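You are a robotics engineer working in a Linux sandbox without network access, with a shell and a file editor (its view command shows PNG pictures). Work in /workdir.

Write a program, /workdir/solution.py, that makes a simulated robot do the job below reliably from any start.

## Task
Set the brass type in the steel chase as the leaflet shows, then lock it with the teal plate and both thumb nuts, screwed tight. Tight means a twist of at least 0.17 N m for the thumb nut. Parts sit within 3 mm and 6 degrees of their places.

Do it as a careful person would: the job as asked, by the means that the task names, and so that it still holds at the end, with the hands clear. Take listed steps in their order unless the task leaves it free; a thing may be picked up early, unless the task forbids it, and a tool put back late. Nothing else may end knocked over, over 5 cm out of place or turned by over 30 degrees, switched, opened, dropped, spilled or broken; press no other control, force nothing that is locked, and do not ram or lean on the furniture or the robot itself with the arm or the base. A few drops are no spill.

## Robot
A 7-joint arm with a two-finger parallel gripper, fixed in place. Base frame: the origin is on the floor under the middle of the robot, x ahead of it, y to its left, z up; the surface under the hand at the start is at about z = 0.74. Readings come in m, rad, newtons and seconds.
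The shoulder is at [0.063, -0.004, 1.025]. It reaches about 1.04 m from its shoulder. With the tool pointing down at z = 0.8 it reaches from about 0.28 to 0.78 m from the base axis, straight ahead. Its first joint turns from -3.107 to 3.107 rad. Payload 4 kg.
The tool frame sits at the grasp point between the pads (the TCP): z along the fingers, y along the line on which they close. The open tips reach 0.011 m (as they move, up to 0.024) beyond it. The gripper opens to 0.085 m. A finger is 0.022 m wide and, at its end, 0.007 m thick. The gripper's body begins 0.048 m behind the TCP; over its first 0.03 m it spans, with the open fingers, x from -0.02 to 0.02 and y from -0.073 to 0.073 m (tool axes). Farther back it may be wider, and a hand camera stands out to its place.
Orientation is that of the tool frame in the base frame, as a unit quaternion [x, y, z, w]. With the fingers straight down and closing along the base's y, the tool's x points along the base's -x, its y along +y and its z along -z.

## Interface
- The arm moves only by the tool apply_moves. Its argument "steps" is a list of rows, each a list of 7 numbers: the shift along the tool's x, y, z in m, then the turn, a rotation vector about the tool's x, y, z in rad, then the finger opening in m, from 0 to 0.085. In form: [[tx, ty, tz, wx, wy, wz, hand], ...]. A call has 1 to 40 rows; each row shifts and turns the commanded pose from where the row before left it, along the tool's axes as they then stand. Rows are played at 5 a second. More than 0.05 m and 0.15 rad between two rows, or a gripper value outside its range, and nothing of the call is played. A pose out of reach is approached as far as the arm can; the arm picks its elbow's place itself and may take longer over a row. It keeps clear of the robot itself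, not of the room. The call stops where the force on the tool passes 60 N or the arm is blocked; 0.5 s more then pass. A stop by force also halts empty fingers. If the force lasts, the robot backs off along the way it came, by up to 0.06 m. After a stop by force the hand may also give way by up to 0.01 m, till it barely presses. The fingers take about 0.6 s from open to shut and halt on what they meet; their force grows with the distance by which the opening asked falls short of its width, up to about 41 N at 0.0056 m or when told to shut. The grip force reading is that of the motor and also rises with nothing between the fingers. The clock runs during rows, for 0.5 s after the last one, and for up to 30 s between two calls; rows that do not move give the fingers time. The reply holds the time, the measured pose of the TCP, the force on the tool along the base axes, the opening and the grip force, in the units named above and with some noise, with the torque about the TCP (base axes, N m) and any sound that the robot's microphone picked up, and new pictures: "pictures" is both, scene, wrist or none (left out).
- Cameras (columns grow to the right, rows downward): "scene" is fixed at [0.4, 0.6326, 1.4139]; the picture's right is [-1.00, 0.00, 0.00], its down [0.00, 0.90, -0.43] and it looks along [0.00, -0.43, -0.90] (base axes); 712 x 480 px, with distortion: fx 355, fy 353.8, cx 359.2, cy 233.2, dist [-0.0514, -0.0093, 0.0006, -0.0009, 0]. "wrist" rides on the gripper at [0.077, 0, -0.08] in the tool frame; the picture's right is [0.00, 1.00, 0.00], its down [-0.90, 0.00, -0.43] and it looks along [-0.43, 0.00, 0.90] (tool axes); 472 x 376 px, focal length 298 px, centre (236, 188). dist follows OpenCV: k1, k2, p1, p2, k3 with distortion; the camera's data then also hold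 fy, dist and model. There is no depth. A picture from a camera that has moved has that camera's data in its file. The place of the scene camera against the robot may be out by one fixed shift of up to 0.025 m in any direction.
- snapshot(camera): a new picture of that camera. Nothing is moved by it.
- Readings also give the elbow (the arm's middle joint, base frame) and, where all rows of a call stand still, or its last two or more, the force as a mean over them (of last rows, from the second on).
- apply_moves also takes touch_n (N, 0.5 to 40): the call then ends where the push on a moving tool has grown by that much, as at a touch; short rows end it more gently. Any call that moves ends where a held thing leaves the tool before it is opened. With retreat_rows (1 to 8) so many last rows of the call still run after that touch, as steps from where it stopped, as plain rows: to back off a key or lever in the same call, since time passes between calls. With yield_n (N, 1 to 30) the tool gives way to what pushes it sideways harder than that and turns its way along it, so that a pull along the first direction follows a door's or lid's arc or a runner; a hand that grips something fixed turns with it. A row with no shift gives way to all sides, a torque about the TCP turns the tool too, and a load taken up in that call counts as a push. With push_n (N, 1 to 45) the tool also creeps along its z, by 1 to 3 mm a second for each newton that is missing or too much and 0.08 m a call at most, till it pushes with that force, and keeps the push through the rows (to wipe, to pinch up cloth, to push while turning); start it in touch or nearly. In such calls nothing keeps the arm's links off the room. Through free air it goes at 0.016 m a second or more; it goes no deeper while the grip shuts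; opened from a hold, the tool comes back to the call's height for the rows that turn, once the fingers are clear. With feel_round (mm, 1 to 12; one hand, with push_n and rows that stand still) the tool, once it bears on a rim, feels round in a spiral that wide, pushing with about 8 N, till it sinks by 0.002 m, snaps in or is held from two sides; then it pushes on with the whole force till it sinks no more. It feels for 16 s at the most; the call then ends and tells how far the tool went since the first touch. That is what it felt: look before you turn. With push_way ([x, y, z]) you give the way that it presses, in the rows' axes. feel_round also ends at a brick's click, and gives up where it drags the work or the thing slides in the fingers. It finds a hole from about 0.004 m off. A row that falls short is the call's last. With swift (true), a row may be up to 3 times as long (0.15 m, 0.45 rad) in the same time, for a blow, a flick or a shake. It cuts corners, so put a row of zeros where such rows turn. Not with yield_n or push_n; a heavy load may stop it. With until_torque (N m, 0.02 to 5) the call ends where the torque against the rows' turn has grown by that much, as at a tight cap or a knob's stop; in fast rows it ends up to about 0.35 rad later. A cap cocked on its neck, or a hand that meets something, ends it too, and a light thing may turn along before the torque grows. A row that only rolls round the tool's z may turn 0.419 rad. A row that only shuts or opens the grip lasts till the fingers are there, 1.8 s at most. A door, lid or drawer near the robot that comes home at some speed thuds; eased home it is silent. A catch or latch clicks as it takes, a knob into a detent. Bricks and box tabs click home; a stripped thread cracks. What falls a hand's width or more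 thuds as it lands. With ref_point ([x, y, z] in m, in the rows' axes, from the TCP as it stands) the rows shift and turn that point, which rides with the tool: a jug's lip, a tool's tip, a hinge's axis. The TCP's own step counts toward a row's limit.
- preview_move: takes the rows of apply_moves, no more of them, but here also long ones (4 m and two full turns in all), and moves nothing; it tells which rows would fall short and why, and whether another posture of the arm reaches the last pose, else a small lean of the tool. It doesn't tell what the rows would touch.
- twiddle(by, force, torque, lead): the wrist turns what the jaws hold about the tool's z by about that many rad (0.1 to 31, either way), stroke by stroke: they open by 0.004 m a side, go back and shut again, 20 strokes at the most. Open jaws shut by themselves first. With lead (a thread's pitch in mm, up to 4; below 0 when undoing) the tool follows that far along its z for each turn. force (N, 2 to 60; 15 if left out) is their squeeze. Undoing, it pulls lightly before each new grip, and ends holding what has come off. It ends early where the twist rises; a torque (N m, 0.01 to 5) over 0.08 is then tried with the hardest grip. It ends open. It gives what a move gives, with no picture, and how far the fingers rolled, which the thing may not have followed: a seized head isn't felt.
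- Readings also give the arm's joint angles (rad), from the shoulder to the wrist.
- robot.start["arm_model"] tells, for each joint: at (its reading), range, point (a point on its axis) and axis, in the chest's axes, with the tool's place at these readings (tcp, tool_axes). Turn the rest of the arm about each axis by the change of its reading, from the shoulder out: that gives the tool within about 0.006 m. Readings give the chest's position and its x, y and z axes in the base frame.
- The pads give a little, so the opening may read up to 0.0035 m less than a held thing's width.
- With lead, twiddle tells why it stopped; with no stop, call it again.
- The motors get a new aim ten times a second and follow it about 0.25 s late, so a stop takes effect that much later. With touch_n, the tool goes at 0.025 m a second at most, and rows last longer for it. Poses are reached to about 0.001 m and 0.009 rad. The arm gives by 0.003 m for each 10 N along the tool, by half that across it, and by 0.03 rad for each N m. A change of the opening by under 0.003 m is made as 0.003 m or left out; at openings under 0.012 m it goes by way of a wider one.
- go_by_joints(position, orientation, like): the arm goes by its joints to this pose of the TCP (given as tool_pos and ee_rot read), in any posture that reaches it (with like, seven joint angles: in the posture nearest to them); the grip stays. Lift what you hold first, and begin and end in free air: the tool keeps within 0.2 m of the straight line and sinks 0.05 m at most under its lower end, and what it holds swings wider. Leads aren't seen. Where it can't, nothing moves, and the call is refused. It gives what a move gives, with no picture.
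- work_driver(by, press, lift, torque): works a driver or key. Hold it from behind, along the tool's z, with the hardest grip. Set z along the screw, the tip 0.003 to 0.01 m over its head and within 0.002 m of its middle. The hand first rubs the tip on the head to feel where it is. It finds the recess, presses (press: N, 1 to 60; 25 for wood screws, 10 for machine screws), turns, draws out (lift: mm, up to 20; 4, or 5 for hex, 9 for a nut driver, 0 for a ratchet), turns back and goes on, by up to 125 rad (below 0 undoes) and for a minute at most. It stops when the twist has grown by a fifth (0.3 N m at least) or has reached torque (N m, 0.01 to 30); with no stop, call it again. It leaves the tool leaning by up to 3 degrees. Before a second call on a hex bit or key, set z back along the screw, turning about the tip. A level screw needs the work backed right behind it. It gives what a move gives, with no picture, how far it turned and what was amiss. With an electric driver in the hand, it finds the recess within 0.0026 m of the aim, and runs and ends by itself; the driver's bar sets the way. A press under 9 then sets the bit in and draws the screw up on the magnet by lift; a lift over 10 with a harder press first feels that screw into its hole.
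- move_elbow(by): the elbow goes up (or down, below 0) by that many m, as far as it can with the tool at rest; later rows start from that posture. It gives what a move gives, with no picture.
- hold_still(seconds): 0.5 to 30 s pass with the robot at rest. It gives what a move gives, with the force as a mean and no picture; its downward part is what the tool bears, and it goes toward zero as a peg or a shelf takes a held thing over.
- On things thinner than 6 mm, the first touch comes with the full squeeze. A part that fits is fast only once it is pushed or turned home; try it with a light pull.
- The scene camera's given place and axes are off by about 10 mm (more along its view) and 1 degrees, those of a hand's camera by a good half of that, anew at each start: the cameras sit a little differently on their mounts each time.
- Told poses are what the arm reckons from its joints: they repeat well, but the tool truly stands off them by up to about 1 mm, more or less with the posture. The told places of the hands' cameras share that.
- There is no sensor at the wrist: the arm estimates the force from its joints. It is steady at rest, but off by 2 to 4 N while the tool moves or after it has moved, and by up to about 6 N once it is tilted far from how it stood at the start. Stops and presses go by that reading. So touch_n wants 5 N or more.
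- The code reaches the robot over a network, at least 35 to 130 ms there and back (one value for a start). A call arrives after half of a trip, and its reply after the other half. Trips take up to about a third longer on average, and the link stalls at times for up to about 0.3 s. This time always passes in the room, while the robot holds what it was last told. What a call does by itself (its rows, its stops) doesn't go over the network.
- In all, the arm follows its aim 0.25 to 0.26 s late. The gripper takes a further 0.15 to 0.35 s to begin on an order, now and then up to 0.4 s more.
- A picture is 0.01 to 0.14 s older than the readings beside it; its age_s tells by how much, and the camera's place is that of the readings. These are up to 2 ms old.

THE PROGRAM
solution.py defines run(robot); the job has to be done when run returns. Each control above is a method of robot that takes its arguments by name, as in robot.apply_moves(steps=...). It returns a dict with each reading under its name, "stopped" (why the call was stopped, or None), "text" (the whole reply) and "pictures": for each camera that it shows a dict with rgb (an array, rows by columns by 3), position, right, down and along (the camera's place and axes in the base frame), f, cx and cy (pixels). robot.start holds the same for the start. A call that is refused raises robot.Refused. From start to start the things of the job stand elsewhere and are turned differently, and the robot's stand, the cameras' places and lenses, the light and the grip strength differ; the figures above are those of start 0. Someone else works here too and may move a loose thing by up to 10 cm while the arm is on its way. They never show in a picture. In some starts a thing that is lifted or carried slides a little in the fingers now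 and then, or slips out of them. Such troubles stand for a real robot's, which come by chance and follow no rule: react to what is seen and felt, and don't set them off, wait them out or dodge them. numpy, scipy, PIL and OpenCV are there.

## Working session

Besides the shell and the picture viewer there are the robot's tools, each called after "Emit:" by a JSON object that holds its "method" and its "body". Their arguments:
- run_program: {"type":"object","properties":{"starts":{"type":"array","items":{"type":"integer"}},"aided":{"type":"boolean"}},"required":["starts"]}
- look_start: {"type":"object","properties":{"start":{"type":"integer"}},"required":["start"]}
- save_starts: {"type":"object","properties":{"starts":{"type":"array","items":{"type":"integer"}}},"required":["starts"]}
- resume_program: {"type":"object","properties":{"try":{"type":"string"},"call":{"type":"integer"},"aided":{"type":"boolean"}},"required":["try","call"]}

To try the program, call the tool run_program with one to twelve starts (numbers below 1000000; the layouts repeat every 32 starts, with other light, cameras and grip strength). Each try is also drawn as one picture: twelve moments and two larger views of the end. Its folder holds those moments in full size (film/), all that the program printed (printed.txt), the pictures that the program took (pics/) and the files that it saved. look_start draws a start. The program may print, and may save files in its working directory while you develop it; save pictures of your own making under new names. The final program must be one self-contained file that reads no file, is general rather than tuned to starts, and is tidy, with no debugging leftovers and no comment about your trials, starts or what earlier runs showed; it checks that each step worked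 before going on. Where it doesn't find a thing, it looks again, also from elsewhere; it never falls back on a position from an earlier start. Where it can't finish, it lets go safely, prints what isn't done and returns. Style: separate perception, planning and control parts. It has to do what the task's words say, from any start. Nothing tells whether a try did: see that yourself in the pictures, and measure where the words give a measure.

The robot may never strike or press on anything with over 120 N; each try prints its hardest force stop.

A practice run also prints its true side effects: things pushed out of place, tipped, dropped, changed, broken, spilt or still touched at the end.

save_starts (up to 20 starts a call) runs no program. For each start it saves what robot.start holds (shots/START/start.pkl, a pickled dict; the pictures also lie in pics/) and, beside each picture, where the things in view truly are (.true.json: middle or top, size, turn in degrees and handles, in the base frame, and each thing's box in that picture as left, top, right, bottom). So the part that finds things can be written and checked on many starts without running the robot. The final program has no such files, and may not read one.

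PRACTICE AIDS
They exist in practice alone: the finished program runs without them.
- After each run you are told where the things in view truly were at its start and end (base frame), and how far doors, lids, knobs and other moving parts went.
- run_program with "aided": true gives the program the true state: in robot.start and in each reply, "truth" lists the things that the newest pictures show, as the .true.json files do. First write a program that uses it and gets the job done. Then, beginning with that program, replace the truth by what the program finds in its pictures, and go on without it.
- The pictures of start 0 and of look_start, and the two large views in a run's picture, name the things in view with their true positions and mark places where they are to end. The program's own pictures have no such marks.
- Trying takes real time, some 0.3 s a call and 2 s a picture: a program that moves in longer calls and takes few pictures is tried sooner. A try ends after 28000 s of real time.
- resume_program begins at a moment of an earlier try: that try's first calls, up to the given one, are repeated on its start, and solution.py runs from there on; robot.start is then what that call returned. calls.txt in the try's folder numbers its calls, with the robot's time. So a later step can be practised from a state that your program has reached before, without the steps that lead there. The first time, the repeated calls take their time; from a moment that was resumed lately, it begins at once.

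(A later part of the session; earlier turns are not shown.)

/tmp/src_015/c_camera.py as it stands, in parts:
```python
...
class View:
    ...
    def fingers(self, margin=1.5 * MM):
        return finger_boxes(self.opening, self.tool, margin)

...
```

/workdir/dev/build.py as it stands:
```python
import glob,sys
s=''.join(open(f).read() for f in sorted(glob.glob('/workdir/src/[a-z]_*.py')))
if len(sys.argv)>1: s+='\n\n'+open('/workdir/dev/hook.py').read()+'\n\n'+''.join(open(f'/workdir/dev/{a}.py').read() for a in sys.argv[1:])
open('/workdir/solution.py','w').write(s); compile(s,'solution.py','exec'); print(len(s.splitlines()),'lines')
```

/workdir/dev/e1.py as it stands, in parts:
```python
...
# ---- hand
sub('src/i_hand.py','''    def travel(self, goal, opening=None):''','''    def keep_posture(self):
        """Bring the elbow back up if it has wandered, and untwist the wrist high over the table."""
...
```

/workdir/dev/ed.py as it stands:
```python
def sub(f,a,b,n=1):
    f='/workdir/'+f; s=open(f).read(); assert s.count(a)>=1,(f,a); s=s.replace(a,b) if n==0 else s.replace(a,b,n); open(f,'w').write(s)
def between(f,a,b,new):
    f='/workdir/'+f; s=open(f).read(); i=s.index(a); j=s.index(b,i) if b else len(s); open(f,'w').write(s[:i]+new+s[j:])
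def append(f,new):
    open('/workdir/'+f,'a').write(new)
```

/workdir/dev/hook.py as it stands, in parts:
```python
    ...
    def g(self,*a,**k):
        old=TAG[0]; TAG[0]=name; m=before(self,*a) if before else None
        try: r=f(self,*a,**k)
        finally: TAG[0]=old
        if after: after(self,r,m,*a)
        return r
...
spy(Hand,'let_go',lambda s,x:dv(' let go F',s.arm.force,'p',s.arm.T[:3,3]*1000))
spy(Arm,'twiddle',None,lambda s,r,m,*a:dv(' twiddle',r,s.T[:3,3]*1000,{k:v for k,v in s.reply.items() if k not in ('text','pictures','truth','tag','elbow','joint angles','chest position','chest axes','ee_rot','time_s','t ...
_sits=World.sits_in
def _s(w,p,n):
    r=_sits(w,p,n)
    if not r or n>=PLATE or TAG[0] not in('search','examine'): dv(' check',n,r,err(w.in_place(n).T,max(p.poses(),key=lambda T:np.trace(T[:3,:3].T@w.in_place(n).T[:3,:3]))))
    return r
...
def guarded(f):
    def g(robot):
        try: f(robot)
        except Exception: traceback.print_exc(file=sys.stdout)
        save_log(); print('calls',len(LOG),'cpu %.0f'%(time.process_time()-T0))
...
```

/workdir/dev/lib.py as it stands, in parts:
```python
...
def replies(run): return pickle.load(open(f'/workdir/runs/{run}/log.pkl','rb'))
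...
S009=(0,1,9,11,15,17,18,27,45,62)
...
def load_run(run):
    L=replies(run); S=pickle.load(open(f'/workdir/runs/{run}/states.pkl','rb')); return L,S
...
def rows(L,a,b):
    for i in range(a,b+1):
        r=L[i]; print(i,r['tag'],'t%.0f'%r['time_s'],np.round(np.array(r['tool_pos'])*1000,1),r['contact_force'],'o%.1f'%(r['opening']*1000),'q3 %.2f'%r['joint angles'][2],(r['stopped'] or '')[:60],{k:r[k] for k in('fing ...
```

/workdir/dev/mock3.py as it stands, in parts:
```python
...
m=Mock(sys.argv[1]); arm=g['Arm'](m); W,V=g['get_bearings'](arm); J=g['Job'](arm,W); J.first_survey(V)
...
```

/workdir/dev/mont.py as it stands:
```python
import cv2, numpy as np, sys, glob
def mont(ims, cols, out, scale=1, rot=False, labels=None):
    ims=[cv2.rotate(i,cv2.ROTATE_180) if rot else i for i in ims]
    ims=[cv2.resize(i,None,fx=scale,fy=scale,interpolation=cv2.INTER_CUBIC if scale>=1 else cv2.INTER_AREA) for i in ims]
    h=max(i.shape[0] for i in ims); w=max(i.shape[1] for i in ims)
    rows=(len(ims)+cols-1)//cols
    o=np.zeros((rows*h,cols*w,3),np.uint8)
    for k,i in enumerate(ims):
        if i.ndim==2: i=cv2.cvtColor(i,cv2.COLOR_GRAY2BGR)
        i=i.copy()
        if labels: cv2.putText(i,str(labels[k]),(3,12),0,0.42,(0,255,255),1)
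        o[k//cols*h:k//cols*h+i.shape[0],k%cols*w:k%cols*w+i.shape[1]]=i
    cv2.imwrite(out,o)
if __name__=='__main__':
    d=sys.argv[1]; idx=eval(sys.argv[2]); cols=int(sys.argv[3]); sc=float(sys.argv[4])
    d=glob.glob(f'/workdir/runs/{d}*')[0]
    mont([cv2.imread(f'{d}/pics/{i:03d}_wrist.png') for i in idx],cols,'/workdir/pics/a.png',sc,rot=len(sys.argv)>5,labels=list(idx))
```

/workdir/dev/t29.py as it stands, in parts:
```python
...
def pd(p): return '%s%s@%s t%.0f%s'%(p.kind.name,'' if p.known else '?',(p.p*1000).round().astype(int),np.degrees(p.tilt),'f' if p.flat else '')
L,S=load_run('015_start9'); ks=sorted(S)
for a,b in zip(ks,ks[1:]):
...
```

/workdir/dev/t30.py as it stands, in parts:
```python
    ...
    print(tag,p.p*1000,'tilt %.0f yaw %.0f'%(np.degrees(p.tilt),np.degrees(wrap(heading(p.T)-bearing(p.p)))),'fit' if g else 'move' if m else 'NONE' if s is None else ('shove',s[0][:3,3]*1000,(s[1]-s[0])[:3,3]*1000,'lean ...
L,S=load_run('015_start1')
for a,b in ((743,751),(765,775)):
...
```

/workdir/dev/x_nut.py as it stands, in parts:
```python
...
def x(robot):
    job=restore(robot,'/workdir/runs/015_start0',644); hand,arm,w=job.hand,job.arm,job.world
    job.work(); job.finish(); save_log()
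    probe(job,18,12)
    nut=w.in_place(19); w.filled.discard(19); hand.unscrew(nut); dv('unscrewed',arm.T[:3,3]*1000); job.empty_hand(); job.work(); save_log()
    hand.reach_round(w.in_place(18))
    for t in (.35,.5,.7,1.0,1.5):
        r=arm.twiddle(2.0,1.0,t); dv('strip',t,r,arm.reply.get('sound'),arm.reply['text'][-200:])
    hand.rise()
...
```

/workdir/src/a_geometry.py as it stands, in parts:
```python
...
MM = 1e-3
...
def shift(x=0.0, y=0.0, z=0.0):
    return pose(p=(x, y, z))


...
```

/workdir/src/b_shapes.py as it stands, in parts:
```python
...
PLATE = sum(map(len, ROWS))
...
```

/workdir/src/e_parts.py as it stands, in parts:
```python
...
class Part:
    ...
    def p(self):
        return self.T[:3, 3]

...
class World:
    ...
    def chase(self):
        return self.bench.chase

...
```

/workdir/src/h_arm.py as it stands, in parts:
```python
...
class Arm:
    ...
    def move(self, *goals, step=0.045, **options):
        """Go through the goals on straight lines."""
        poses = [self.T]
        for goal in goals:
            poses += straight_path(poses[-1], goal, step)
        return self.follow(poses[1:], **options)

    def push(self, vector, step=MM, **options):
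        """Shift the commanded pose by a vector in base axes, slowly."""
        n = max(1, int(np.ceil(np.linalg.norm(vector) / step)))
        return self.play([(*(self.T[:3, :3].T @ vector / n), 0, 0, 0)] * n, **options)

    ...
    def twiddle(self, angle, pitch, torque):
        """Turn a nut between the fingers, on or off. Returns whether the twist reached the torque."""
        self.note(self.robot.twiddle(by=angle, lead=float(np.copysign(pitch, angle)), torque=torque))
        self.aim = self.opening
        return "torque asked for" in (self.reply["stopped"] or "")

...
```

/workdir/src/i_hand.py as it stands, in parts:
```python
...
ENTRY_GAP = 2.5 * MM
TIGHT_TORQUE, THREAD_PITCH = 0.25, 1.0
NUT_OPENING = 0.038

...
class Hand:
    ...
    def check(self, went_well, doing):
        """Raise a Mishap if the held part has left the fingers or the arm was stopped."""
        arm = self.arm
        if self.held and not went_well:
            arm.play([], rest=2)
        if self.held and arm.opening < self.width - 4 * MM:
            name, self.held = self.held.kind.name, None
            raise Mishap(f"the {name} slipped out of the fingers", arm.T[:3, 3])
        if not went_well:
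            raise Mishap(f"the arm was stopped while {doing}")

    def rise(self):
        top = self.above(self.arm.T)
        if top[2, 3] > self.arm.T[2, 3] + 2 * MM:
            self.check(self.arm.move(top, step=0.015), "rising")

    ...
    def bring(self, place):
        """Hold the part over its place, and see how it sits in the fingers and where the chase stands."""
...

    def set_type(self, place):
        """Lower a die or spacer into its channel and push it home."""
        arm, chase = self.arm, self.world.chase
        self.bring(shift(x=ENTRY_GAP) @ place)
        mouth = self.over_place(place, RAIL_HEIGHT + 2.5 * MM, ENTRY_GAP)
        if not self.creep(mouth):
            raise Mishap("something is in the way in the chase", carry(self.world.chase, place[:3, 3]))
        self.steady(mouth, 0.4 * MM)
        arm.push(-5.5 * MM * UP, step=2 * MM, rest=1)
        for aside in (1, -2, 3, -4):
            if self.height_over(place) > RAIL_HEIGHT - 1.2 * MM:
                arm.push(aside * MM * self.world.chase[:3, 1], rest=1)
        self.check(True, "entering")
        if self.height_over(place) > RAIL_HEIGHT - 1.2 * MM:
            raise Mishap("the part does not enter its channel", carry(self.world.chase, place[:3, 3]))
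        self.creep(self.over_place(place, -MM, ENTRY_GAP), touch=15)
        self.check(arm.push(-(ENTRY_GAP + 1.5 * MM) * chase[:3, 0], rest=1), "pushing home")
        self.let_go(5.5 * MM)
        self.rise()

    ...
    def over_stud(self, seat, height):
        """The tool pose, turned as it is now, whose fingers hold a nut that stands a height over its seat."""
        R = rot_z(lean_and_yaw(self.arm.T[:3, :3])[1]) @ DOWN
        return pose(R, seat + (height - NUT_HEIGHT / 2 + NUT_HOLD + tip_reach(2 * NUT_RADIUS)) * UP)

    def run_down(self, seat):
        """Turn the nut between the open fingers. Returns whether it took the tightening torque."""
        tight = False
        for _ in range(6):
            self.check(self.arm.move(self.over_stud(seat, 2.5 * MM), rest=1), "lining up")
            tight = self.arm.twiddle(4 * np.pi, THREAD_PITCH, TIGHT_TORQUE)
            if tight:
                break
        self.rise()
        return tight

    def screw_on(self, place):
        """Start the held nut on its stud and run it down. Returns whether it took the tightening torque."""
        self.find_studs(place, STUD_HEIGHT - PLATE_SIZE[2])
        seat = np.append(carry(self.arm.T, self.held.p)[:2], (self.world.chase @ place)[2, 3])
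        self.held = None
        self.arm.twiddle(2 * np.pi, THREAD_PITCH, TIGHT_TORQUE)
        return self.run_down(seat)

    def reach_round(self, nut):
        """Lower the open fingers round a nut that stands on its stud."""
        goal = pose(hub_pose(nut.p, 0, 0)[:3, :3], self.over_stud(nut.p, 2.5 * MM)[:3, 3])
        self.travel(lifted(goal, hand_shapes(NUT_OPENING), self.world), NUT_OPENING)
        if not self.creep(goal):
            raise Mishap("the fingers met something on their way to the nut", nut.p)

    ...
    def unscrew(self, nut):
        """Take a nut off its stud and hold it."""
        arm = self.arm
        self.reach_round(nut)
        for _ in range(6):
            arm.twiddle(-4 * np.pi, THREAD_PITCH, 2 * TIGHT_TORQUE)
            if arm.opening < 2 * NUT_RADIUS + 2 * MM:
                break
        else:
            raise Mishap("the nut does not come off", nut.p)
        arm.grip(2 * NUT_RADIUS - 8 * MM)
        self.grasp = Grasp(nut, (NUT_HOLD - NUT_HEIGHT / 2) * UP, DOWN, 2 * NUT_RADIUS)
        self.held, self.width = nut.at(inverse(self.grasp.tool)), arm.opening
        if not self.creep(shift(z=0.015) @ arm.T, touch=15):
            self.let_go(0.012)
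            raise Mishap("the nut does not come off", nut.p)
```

```bash
cd /workdir; cut -c1-330 runs/016_start0/dev.txt
```

```text
#644  search [611.8  68.8 751.8]
#654  check 0 True [ 0.1  0.3 -0.1] [ 0.3 -0.   0.1]
#654  check 1 True [0.3 0.1 0.3] [-0.1 -0.1 -0.3]
#654  check 2 True [0.3 0.1 0.6] [-0.2  0.7 -0.7]
#654  check 3 True [ 0.2 -0.3  0.3] [ 0.   0.3 -0.3]
#654  check 4 True [0.2 0.1 0.3] [0.2 0.1 0.1]
#654  check 5 True [ 0.5 -0.3  0.1] [-0.3 -0.4 -0.1]
#654  check 6 False [ 2.1  0.1 -0.1] [ 0.5 -0.5 -0.1]
#654   UNFILLED 6
#654  check 7 True [ 0.1 -0.3 -0.1] [0.2 0.1 0.1]
#654  check 8 True [0.2 0.1 0.3] [-0.1  0.3 -0. ]
#654  check 9 True [0.2 0.2 0.5] [0.2 0.3 0.4]
#654  check 10 True [0.4 0.2 0.4] [ 0.2 -0.3 -0.1]
#654  check 11 True [0.5 0.3 0.3] [ 0.3 -0.2  0.3]
#654  check 12 True [ 0.8 -0.1  0.2] [ 0.2 -0.1  0.1]
#654  check 13 True [ 0.7 -0.2 -0.1] [ 0.3 -0.1 -0.1]
#654  check 14 True [0.3 0.3 0.4] [-0.1  0.4 -0. ]
#654  check 15 True [0.6 0.2 0.3] [-0.2 -0.7  0.1]
#654  check 16 True [0.4 0.2 0.3] [-0.  -0.   0.1]
#654   found ['spacer@[650  38 764] t86']
#654 == place 6 spacer cpu 3
#660  check 5 True [ 0.7 -0.1  0.5] [-0.1 -0.2 -0. ]
#660  check 6 False [ 2.4  0.5 -0.2] [0.4 0.2 0.1]
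#660  examine spacer@[650  38 762] t0 -> spacer@[649  38 765] t89 d [-0.1  0.7  2.8]
#660 == place 6 spacer cpu 3
#667  check 5 True [ 0.8 -0.2  0.5] [-0.1  0.3 -0.1]
#667  check 6 False [ 2.4  0.3 -0. ] [0.  0.4 0.1]
#667  examine spacer@[649  38 765] t89 -> spacer@[650  35 762] t0f d [ 0.3 -2.8 -2.8]
#669  hover [-0.4  0.2 -0. ] [ 0.   0.  -0.3] lean 0 spare 7
#673  took w19.9 [ 0.2  0.  -0. ] [ 0. -0. -0.] F [-1.  -0.8  0.1]
#675  bring hold [-0.3  0.  -0.3] [-0. -0. -0.] chase [0.5 0.1 0. ] [-0.  -0.   0.1]
#679  let go F [ 1.4 -2.2  4.8] p [649.9  32.7 786.7]
#682  check 6 True [0.1 0.4 0. ] [ 0.   0.  -0.3]
#682 == place 17 plate cpu 4
#688  examine plate@[ 757 -203  748] t3 -> plate@[ 757 -203  747] t3 d [ 0.4 -0.  -0.7]
#690  hover [0.1 0.1 0. ] [-0. -0.  0.] lean 9 spare 12
#694  took w53.9 [0.  0.1 0.2] [-0. -0.  0.] F [-0.3 -1.3 -2.8]
#697  let go F [-0.7 -1.3  3.2] p [ 585.9 -161.4  769.4]
#699  put plate@[ 582 -161  751] t0f lean 11
#699 == place 17 plate cpu 5
#706  examine plate@[ 582 -161  751] t0f -> plate@[ 582 -162  751] t0f d [ 0.5 -0.6 -0. ]
#709  hover [-0.3  0.1 -0. ] [ 0.  -0.   0.1] lean 0 spare 12
#713  took w53.9 [-0.  -0.5  0.5] [ 0. -0. -0.] F [-0.3  0.  -1.6]
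#716  bring hold [-0.   0.   0.4] [0.  0.1 0. ] chase [-0.8 -0.5  0. ] [-0.   0.  -0.4]
#720    STOP find_studs stopped in row 10: it sank and bears again, or is held from two sides; the commanded pose is now the measured one F [-1.4, -0.3, -0.8] p [612.8   0.6 790.9]
#720  studs h -4.7 [0.0013, -0.0011, -0.0011] [-1.4 -0.3 -0.8]
#720  let go F [-1.4 -0.3 -0.8] p [612.8   0.6 790.9]
#726 == place 17 plate cpu 6
#733  check 17 True [ 0.1  0.6 -0.2] [0.1 0.1 0.3]
#733  examine plate@[611   2 757] t0 -> None d 
#733 == place 18 nut cpu 6
#740  examine nut@[ 712 -303  749] t28 -> nut@[ 712 -303  749] t28 d [ 0.1 -0.1  0.4]
#742  hover [ 0.1 -0.1  0.1] [-0.  0.  0.] lean 3 spare 12
#746  took w24.5 [-0.4  0.   0.2] [-0.  0.  0.] F [ 0.8  0.5 -1.1]
#748  let go F [-1.2  0.9  6.1] p [ 543.5 -224.1  773.9]
#750  put nut@[ 546 -221  752] t0f lean 32
#750 == place 18 nut cpu 7
#758  examine nut@[ 546 -221  752] t0f -> nut@[ 546 -221  752] t0f d [ 0.5 -0.2 -0. ]
#761  hover [0.2 0.1 0. ] [-0. -0. -0.] lean 0 spare 12
#765  took w24.5 [-0.5  0.   0.2] [-0.   0.1 -0. ] F [ 0.6 -0.3 -1.9]
#767  bring hold [ 0.1 -0.   0.1] [-0. -0.  0.] chase [0.3 0.2 0. ] [-0.  -0.   0.2]
#769    STOP find_studs stopped in row 10: it sank and bears again, or is held from two sides; the commanded pose is now the measured one F [0.6, 0.2, 1.8] p [648.8 -10.5 793.7]
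#769  studs h -2.5 [-0.0001, 0.0, -0.0002] [0.6 0.2 1.8]
#770  twiddle False [648.4  -9.8 792.8] {'wrist_torque': [-0.17, 0.06, 0.02], 'opening': 0.0371, 'fingers rolled': 6.283, 'strokes': 3}
#772  twiddle False [648.8 -10.1 789.5] {'wrist_torque': [-0.19, 0.24, 0.1], 'opening': 0.0364, 'fingers rolled': 12.566, 'strokes': 6}
#774  twiddle False [648.4  -9.5 788.7] {'wrist_torque': [-0.18, -0.19, -0.03], 'opening': 0.0364, 'fingers rolled': 12.566, 'strokes': 6}
#776    STOP twiddle the twist at the wrist rose to the torque asked for F [-0.3, 0.7, 1.2] p [649.2 -10.2 790.3]
#776  twiddle True [649.2 -10.2 790.3] {'wrist_torque': [-0.24, -0.08, 0.02], 'opening': 0.0364, 'fingers rolled': 6.458, 'strokes': 5}
#777 == place 18 nut cpu 9
#783  check 18 True [ 0.3 -0.1 -0.2] [ 0.3 -0.3 -0. ]
#783  examine nut@[649 -10 767] t0 -> None d 
#783 == place 18 nut cpu 9
#787    STOP twiddle the twist at the wrist rose to the torque asked for F [-1.5, -1.4, -0.4] p [648.9  -9.9 791.2]
#787  twiddle True [648.9  -9.9 791.2] {'wrist_torque': [0.04, -0.22, 0.21], 'opening': 0.0371, 'fingers rolled': 0.017, 'strokes': 2}
#794  check 18 True [0.1 0.2 0.1] [-0.2 -0.3 -0. ]
#794  examine nut@[649 -10 767] t0 -> None d 
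#794  check 18 True [0.1 0.2 0.1] [-0.2 -0.3 -0. ]
#794 == place 19 nut cpu 9
#800  examine nut@[ 559 -325  748] t21 -> nut@[ 559 -325  748] t22 d [-0.2  0.1  0.6]
#803  hover [-0.  -0.1  0. ] [-0.   0.  -0.1] lean 10 spare 12
#807  took w24.8 [-0.2  0.   0.2] [-0. -0. -0.] F [-0.8  0.3 -1.9]
#810  let go F [-1.4 -0.1  4.7] p [ 474.1 -329.5  767.2]
#812  put nut@[ 474 -329  746] t0f lean 11
#812 == place 19 nut cpu 11
#819  examine nut@[ 474 -329  746] t0f -> nut@[ 473 -329  746] t0f d [-0.4  0.4 -0. ]
#822  hover [-0.2  0.1 -0. ] [0. 0. 0.] lean 0 spare 12
#826  took w24.8 [0.1 0.  0.8] [-0.  -0.3 -0. ] F [-1.9  0.9 -1.2]
#828  bring hold [0.2 0.  0.6] [-0. -0. -0.] chase [0.3 0.4 0. ] [-0.  -0.   0.4]
#831  studs h -3.0 [-0.0001, 0.0002, -0.0008] [-0.6  2.3  7.4]
#832  twiddle False [574.9 -10.1 791.9] {'wrist_torque': [-0.2, -0.17, -0.01], 'opening': 0.0374, 'fingers rolled': 6.283, 'strokes': 3}
#834  twiddle False [574.9  -9.9 789.5] {'wrist_torque': [-0.16, -0.11, -0.01], 'opening': 0.0374, 'fingers rolled': 12.566, 'strokes': 6}
#836  twiddle False [575.1 -10.1 788. ] {'wrist_torque': [0.16, -0.37, 0.12], 'opening': 0.0374, 'fingers rolled': 12.566, 'strokes': 6}
#838    STOP twiddle the twist at the wrist rose to the torque asked for F [-1.9, -0.3, 0.3] p [575.   -9.9 790.3]
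#838  twiddle True [575.   -9.9 790.3] {'wrist_torque': [0.01, -0.23, -0.01], 'opening': 0.0374, 'fingers rolled': 6.196, 'strokes': 5}
#839 == place 19 nut cpu 12
#846  check 19 True [ 0.7 -0.1 -0.1] [ 0.2  0.1 -0. ]
#846  examine nut@[575 -10 767] t0 -> None d 
#846 == place 19 nut cpu 13
#851    STOP twiddle the twist at the wrist rose to the torque asked for F [-0.9, -0.7, -0.3] p [575.1 -10.2 790.8]
#851  twiddle True [575.1 -10.2 790.8] {'wrist_torque': [0.03, -0.31, 0.01], 'opening': 0.0371, 'fingers rolled': 0.017, 'strokes': 2}
#858  check 19 True [ 0.7 -0.1 -0.1] [0.4 0.2 0. ]
#858  examine nut@[575  -9 767] t0 -> None d 
#858  check 19 True [ 0.7 -0.1 -0.1] [0.4 0.2 0. ]
#889 probe 18 -0.13 -0.006:0.09 -0.020:0.08 -0.034:0.21 -0.040:0.12 -0.052:0.13 -0.064:0.08 -0.078:0.30 -0.090:0.31 -0.102:0.14 -0.116:0.16 -0.128:0.22 -0.138:0.30
#894  twiddle False [575.2 -10.1 793.5] {'wrist_torque': [0.19, 0.03, 0.07], 'opening': 0.0371, 'fingers rolled': -12.566, 'strokes': 5}
#895  twiddle False [575.3  -9.8 796.3] {'wrist_torque': [-0.24, -0.01, 0.08], 'opening': 0.0371, 'fingers rolled': -12.566, 'strokes': 5}
#896  twiddle False [575.2  -9.6 798.9] {'wrist_torque': [0.03, -0.2, -0.01], 'opening': 0.0364, 'fingers rolled': -12.566, 'strokes': 5}
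#897    STOP twiddle it has come off its thread and is still held F [1.0, 0.0, -0.6] p [576.2  -9.1 804.8]
#897  twiddle False [576.2  -9.1 804.8] {'wrist_torque': [-0.1, 0.15, -0.03], 'opening': 0.0241, 'fingers rolled': -3.491, 'strokes': 2}
#899 unscrewed [575.7  -9.2 819.7]
#902  BYJOINTS [-0.5  0.5 -1.   1.6  0.4  1.3  2.9]
#905    STOP put_down stopped in row 9: the force on the tool changed by as much as was asked; the commanded pose now lies on the row's line, as far along as the tool got F [-2.3, 1.4, 0.0] p [ 580.8 -113.1  777.8]
#905  let go F [-2.3  1.4  0. ] p [ 580.8 -113.1  777.8]
#907  put nut@[ 582 -113  752] t0f lean 0
#907  search [611.8  68.8 751.8]
#916  check 18 True [ 0.5 -0.2 -0.4] [ 0.2 -0.7 -0. ]
#916   found []
#916 == place 19 nut cpu 14
#924  examine nut@[ 582 -113  752] t0f -> nut@[ 581 -113  752] t0f d [-0.5  0.1 -0. ]
#927  hover [-0.2  0.1 -0. ] [ 0. -0. -0.] lean 0 spare 12
#931  took w24.8 [-0.2  0.  -0.1] [-0.   0.3 -0. ] F [-0.4  0.1 -3.3]
#933  bring hold [ 0.1 -0.  -0.1] [-0. -0.  0.] chase [0.4 0.2 0. ] [-0.  -0.   0.1]
#937  studs h -3.2 [0.0001, 0.0002, -0.0009] [-1.9 -1.2  6.8]
#938  twiddle False [574.9  -9.3 791.7] {'wrist_torque': [0.28, -0.28, 0.03], 'opening': 0.0371, 'fingers rolled': 6.283, 'strokes': 3}
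#940  twiddle False [574.8 -10.3 789.1] {'wrist_torque': [0.05, -0.19, 0.05], 'opening': 0.0371, 'fingers rolled': 12.566, 'strokes': 6}
#942  twiddle False [575.   -8.9 789.3] {'wrist_torque': [-0.07, -0.14, -0.05], 'opening': 0.0364, 'fingers rolled': 12.566, 'strokes': 6}
#944    STOP twiddle the twist at the wrist rose to the torque asked for F [-0.8, -1.4, -1.0] p [575.3 -10.5 789.7]
#944  twiddle True [575.3 -10.5 789.7] {'wrist_torque': [0.2, -0.22, 0.09], 'opening': 0.0364, 'fingers rolled': 6.196, 'strokes': 5}
#945 == place 19 nut cpu 15
#952  check 19 True [ 0.1  0.3 -0.1] [ 0.3 -0.1 -0. ]
#952  examine nut@[575 -10 767] t0 -> None d 
#952 == place 19 nut cpu 15
#957    STOP twiddle the twist at the wrist rose to the torque asked for F [-0.8, 0.3, 0.8] p [575.8 -10.3 791.6]
#957  twiddle True [575.8 -10.3 791.6] {'wrist_torque': [0.02, -0.14, -0.07], 'opening': 0.0371, 'fingers rolled': 0.192, 'strokes': 2}
#964  check 19 True [ 1.   0.5 -0.1] [ 0.4 -0.6 -0. ]
#964  examine nut@[575 -10 767] t0 -> None d 
#964  check 19 True [ 1.   0.5 -0.1] [ 0.4 -0.6 -0. ]
#967    STOP twiddle the twist at the wrist rose to the torque asked for F [-1.4, -1.4, 0.1] p [648.  -10.1 790. ]
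#967  twiddle True [648.  -10.1 790. ] {'wrist_torque': [0.13, -0.21, -0.09], 'opening': 0.0371, 'fingers rolled': 0.017, 'strokes': 2}
#967 strip 0.35 True None 19]
chest position: [0.0, -0.0001, 1.0248]
chest axes: [[1.0, 0.0, 0.0], [0.0, 1.0, 0.0], [0.0, 0.0, 1.0]]
fingers rolled: 0.017
strokes: 2
stopped: the twist at the wrist rose to the torque asked for
#968  twiddle False [648.8  -9.7 789.9] {'wrist_torque': [-0.12, -0.33, -0.03], 'opening': 0.0364, 'fingers rolled': 2.007, 'strokes': 2}
#968 strip 0.5 False None 48, 1.285, -0.513, 1.038, -1.751]
elbow: [0.3971, 0.082, 1.2629]
chest position: [0.0, -0.0001, 1.0248]
chest axes: [[1.0, 0.0, 0.0], [0.0, 1.0, 0.0], [0.0, 0.0, 1.0]]
fingers rolled: 2.007
strokes: 2
#969  twiddle False [648.6 -10.1 790.2] {'wrist_torque': [-0.07, 0.0, 0.01], 'opening': 0.0367, 'fingers rolled': 2.007, 'strokes': 2}
#969 strip 0.7 False None  0.717, 1.286, -0.66, 1.096, -2.606]
elbow: [0.4, 0.1097, 1.248]
chest position: [0.0, -0.0001, 1.0248]
chest axes: [[1.0, 0.0, 0.0], [0.0, 1.0, 0.0], [0.0, 0.0, 1.0]]
fingers rolled: 2.007
strokes: 2
#970  twiddle False [648.7 -10.1 790.4] {'wrist_torque': [-0.23, 0.05, 0.06], 'opening': 0.0374, 'fingers rolled': 2.007, 'strokes': 2}
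#970 strip 1.0 False None 4, 1.285, -0.637, 1.087, -2.508]
elbow: [0.3991, 0.1039, 1.2511]
chest position: [0.0, -0.0001, 1.0248]
chest axes: [[1.0, 0.0, 0.0], [0.0, 1.0, 0.0], [0.0, 0.0, 1.0]]
fingers rolled: 2.007
strokes: 2
#971  twiddle False [649.3 -10.  790.4] {'wrist_torque': [0.32, 0.11, 0.02], 'opening': 0.0371, 'fingers rolled': 2.007, 'strokes': 2}
#971 strip 1.5 False None 0.653, 1.274, -0.609, 1.087, -2.409]
elbow: [0.4, 0.0969, 1.252]
chest position: [0.0, -0.0001, 1.0248]
chest axes: [[1.0, 0.0, 0.0], [0.0, 1.0, 0.0], [0.0, 0.0, 1.0]]
fingers rolled: 2.007
strokes: 2
```

View /workdir/runs/016_start0/film.png

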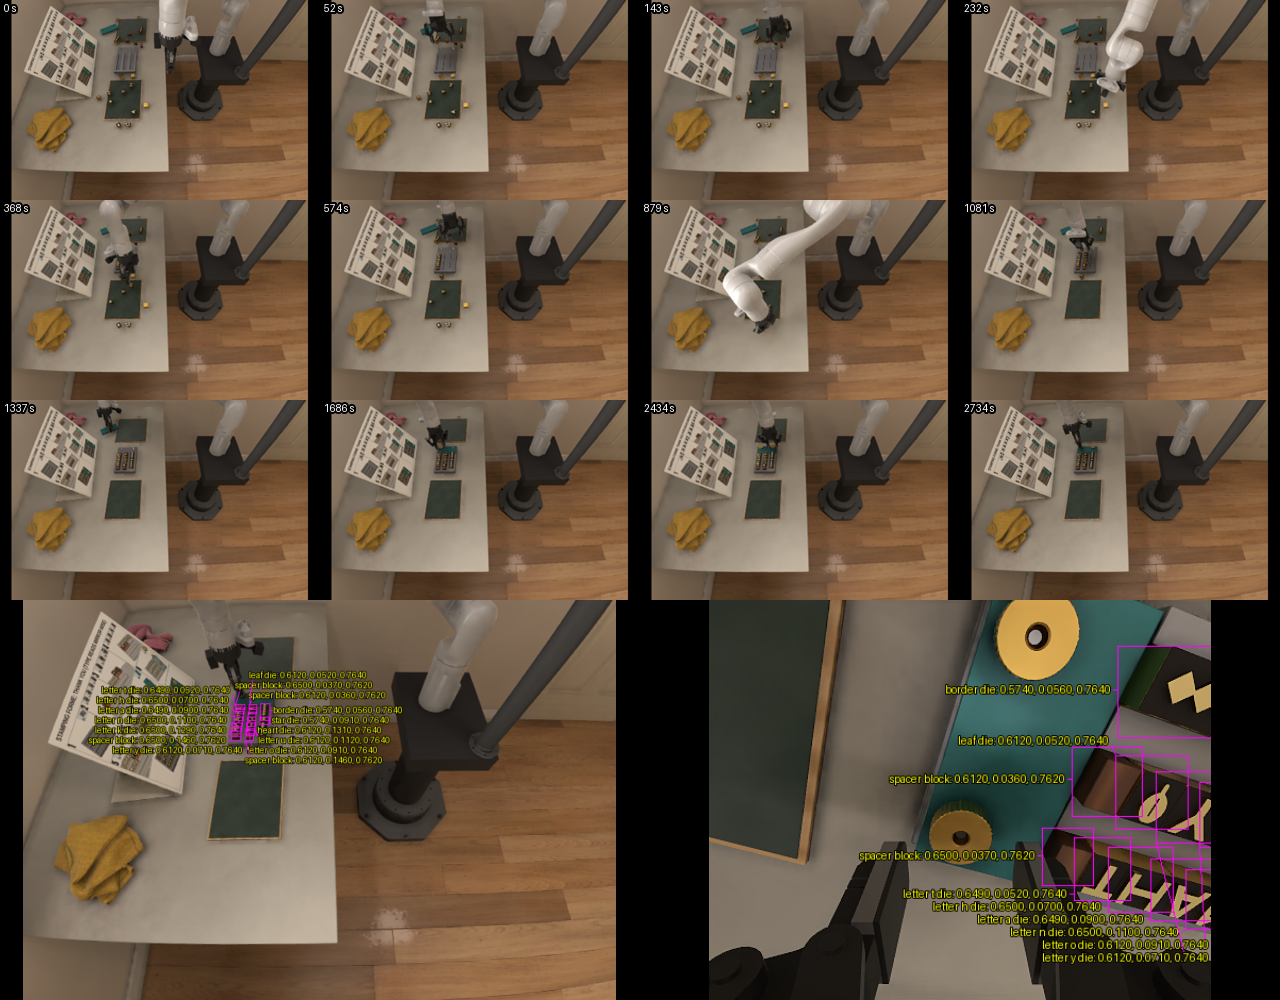

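```bash
cd /workdir/dev; cat > t26.py <<'E'
from lib import *
L=replies('016_start0'); print(set(k for r in L for k in r))
print([(i+644,r[k]) for i,r in enumerate(L) for k in r if 'sound' in k or 'hear' in k or 'micro' in k])
L,S=load_run('015_start0'); last={}
for i,r in enumerate(L[:660]):
    for t in r.get('truth') or []:
        if 'spacer' in t['name'] and abs(t['centre'][0]-.65)<.004 and abs(t['centre'][1]-.036)<.006:
            k=(tuple(t['centre']),t['tilt'])
            if last.get('c')!=k: print(i,r['tag'],k)
            last['c']=k
for run in ('015_start0','015_start1','015_start9')+tuple('009_start%d'%s for s in S009): print(run,max(r['finger_force'] for r in replies(run)),end='; ')
E
python3 t26.py; grep -n "check 6\|check 13" ../runs/015_start*/dev.txt | cut -c1-150; python3 - <<'E'
import sys; sys.path.insert(0,'/workdir/dev')
from lib import *
L,S=load_run('015_start0'); i=[k for k in S][0]
import re
n=[int(re.match(r'#(\d+)',l).group(1)) for l in open('/workdir/runs/015_start0/dev.txt') if 'check 6' in l][0]
rows(L,n-9,n)
E
```

```text
{"joints allow a turn about the tool's z of", 'joint angles', 'time_s', 'chest axes', 'tool_pos', 'contact_force', 'elbow', 'ee_rot', 'stopped in row 9', 'stopped', 'wrist_torque', 'out of reach, approached as far as the arm can', 'fingers rolled', 'the tool went since the first touch', 'stopped in row 10', 'opening', 'arm_model', 'mean force', 'finger_force', 'pictures', 'truth', 'tag', 'strokes', 'text', 'chest position'}
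[]
300 bring ((0.649, 0.035, 0.797), 0)
301 bring ((0.649, 0.034, 0.797), 0)
302 set_type ((0.65, 0.037, 0.775), 1)
303 set_type ((0.65, 0.037, 0.769), 1)
304 set_type ((0.65, 0.036, 0.763), 1)
305 set_type ((0.65, 0.038, 0.763), 1)
306 let_go ((0.65, 0.035, 0.762), 0)
015_start0 41.6; 015_start1 33.5; 015_start9 40.6; 009_start0 0.2; 009_start1 0.2; 009_start9 0.2; 009_start11 0.3; 009_start15 0.2; 009_start17 0.2; 009_start18 0.2; 009_start27 0.2; 009_start45 0.2; 009_start62 0.2; ../runs/015_start0/dev.txt:99:#308  check 6 True [ 1.5  0.1 -0. ] [-0.  0.  0.]
../runs/015_start0/dev.txt:185:#549  check 13 True [-0.2 -0.1 -0. ] [ 0.   0.  -0.3]
../runs/015_start1/dev.txt:129:#391  check 6 True [-0.1 -0.2  0. ] [ 0.   0.  -0.2]
../runs/015_start1/dev.txt:214:#626  check 13 True [ 0.6 -0.1 -0. ] [-0.   0.  -1.1]
../runs/015_start9/dev.txt:104:#318  check 6 True [-0.  -0.1 -0. ] [-0.  0. -0.]
../runs/015_start9/dev.txt:213:#604  check 13 True [-0.1 -0.1  0. ] [-0.  -0.   0.2]
299 take t591 [561.5 -66.3 823.4] [0.9, -1.4, 1.3] o19.9 q3 -0.00  
300 bring t593 [649.2  30.6 821.5] [-1.9, -0.3, 1.4] o19.9 q3 -0.26  
301 bring t594 [648.9  29.6 821.6] [-0.4, -1.8, 2.8] o19.9 q3 -0.26  
302 set_type t595 [649.8  32.2 799.6] [-0.8, 0.3, 2.4] o19.9 q3 -0.24  
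303 set_type t597 [649.7  32.2 793.3] [0.9, -1.3, 2.4] o19.9 q3 -0.24  
304 set_type t598 [650.2  31.4 787.8] [-1.2, -0.9, 0.4] o19.9 q3 -0.24  
305 set_type t599 [650.1  33.1 787.8] [-0.2, -4.7, 0.5] o19.9 q3 -0.24  
306 let_go t601 [650.   35.6 788. ] [-2.4, -1.1, 1.7] o25.9 q3 -0.24  
307 set_type t602 [649.3  35.7 811.7] [0.4, -0.5, -0.1] o25.9 q3 -0.25  
308 advance t603 [649.4  35.7 811.6] [0.4, -0.5, -0.2] o25.9 q3 -0.25  
```

```bash
cd /workdir/dev; python3 - <<'E'
from ed import *
sub('src/i_hand.py','''        self.check(arm.push(-(ENTRY_GAP + 1.5 * MM) * chase[:3, 0], rest=1), "pushing home")
''','''        self.push_home(ENTRY_GAP + 1.5 * MM)
''')
sub('src/i_hand.py','''        arm, chase = self.arm, self.world.chase
        self.bring(shift(x=ENTRY_GAP) @ place)''','''        arm = self.arm
        self.bring(shift(x=ENTRY_GAP) @ place)''')
sub('src/i_hand.py','''    def set_type(self, place):''','''    def push_home(self, stroke):
        """Push along the channel, then ease off so that the row does not spring back when it is let go."""
        arm, way = self.arm, -self.world.chase[:3, 0]
        start = arm.T[:3, 3]
        self.check(arm.push(stroke * way, rest=1), "pushing home")
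        strain = stroke - (arm.T[:3, 3] - start) @ way
        if strain > 0.6 * MM:
            arm.push((0.3 * MM - strain) * way)

    def set_type(self, place):''')
sub('src/i_hand.py','TIGHT_TORQUE, THREAD_PITCH = 0.25, 1.0\n','''THREAD_PITCH = 1.0

# A nut is tight at 0.17 N m. It has to take the first torque, and is given the second if the grip allows.
PROOF_TORQUE, LAST_TORQUE = 0.23, 0.33
''')
sub('src/i_hand.py','''THREAD_PITCH, TIGHT_TORQUE)
            if tight:
                break
        self.rise()
        return tight
''','''THREAD_PITCH, PROOF_TORQUE)
            if tight:
                break
        return tight
''')
between('src/i_hand.py','    def run_down','    def screw_on','''    def run_down(self, seat):
        """Turn the nut between the open fingers. Returns whether it took the proof torque."""
        for _ in range(6):
            self.check(self.arm.move(self.over_stud(seat, 2.5 * MM), rest=1), "lining up")
            if self.arm.twiddle(4 * np.pi, THREAD_PITCH, PROOF_TORQUE):
                return True
        return False

''')
sub('src/i_hand.py','''and run it down. Returns whether it took the tightening torque."""''','''and run it down."""''')
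sub('src/i_hand.py','''        self.arm.twiddle(2 * np.pi, THREAD_PITCH, TIGHT_TORQUE)
        return self.run_down(seat)''','''        self.arm.twiddle(2 * np.pi, THREAD_PITCH, PROOF_TORQUE)
        self.run_down(seat)
        self.rise()''')
sub('src/i_hand.py','''Returns whether it took the tightening torque."""
        self.reach_round(nut)
        return self.run_down(np.append(nut.p[:2], (self.world.chase @ place)[2, 3]))''','''Returns whether it took the proof torque."""
        self.reach_round(nut)
        tight = self.run_down(np.append(nut.p[:2], (self.world.chase @ place)[2, 3]))
        if tight:
            self.arm.twiddle(1.0, THREAD_PITCH, LAST_TORQUE)
        self.rise()
        return tight''')
sub('src/i_hand.py','2 * TIGHT_TORQUE','2 * PROOF_TORQUE')
sub('dev/hook.py',"if not r or n>=PLATE or TAG[0] not in('search','examine')","if not r or n>=PLATE or TAG[0] not in('search','examine','sweep')")
sub('dev/hook.py',"    def g(robot):\n        try: f(robot)","    def g(robot):\n        try: f(robot)")
E
python3 build.py x_job; python3 mock3.py 009_start0 2>&1 | tail -4
```

```text
2615 lines
20 69
The type is set and locked.
done 695
```

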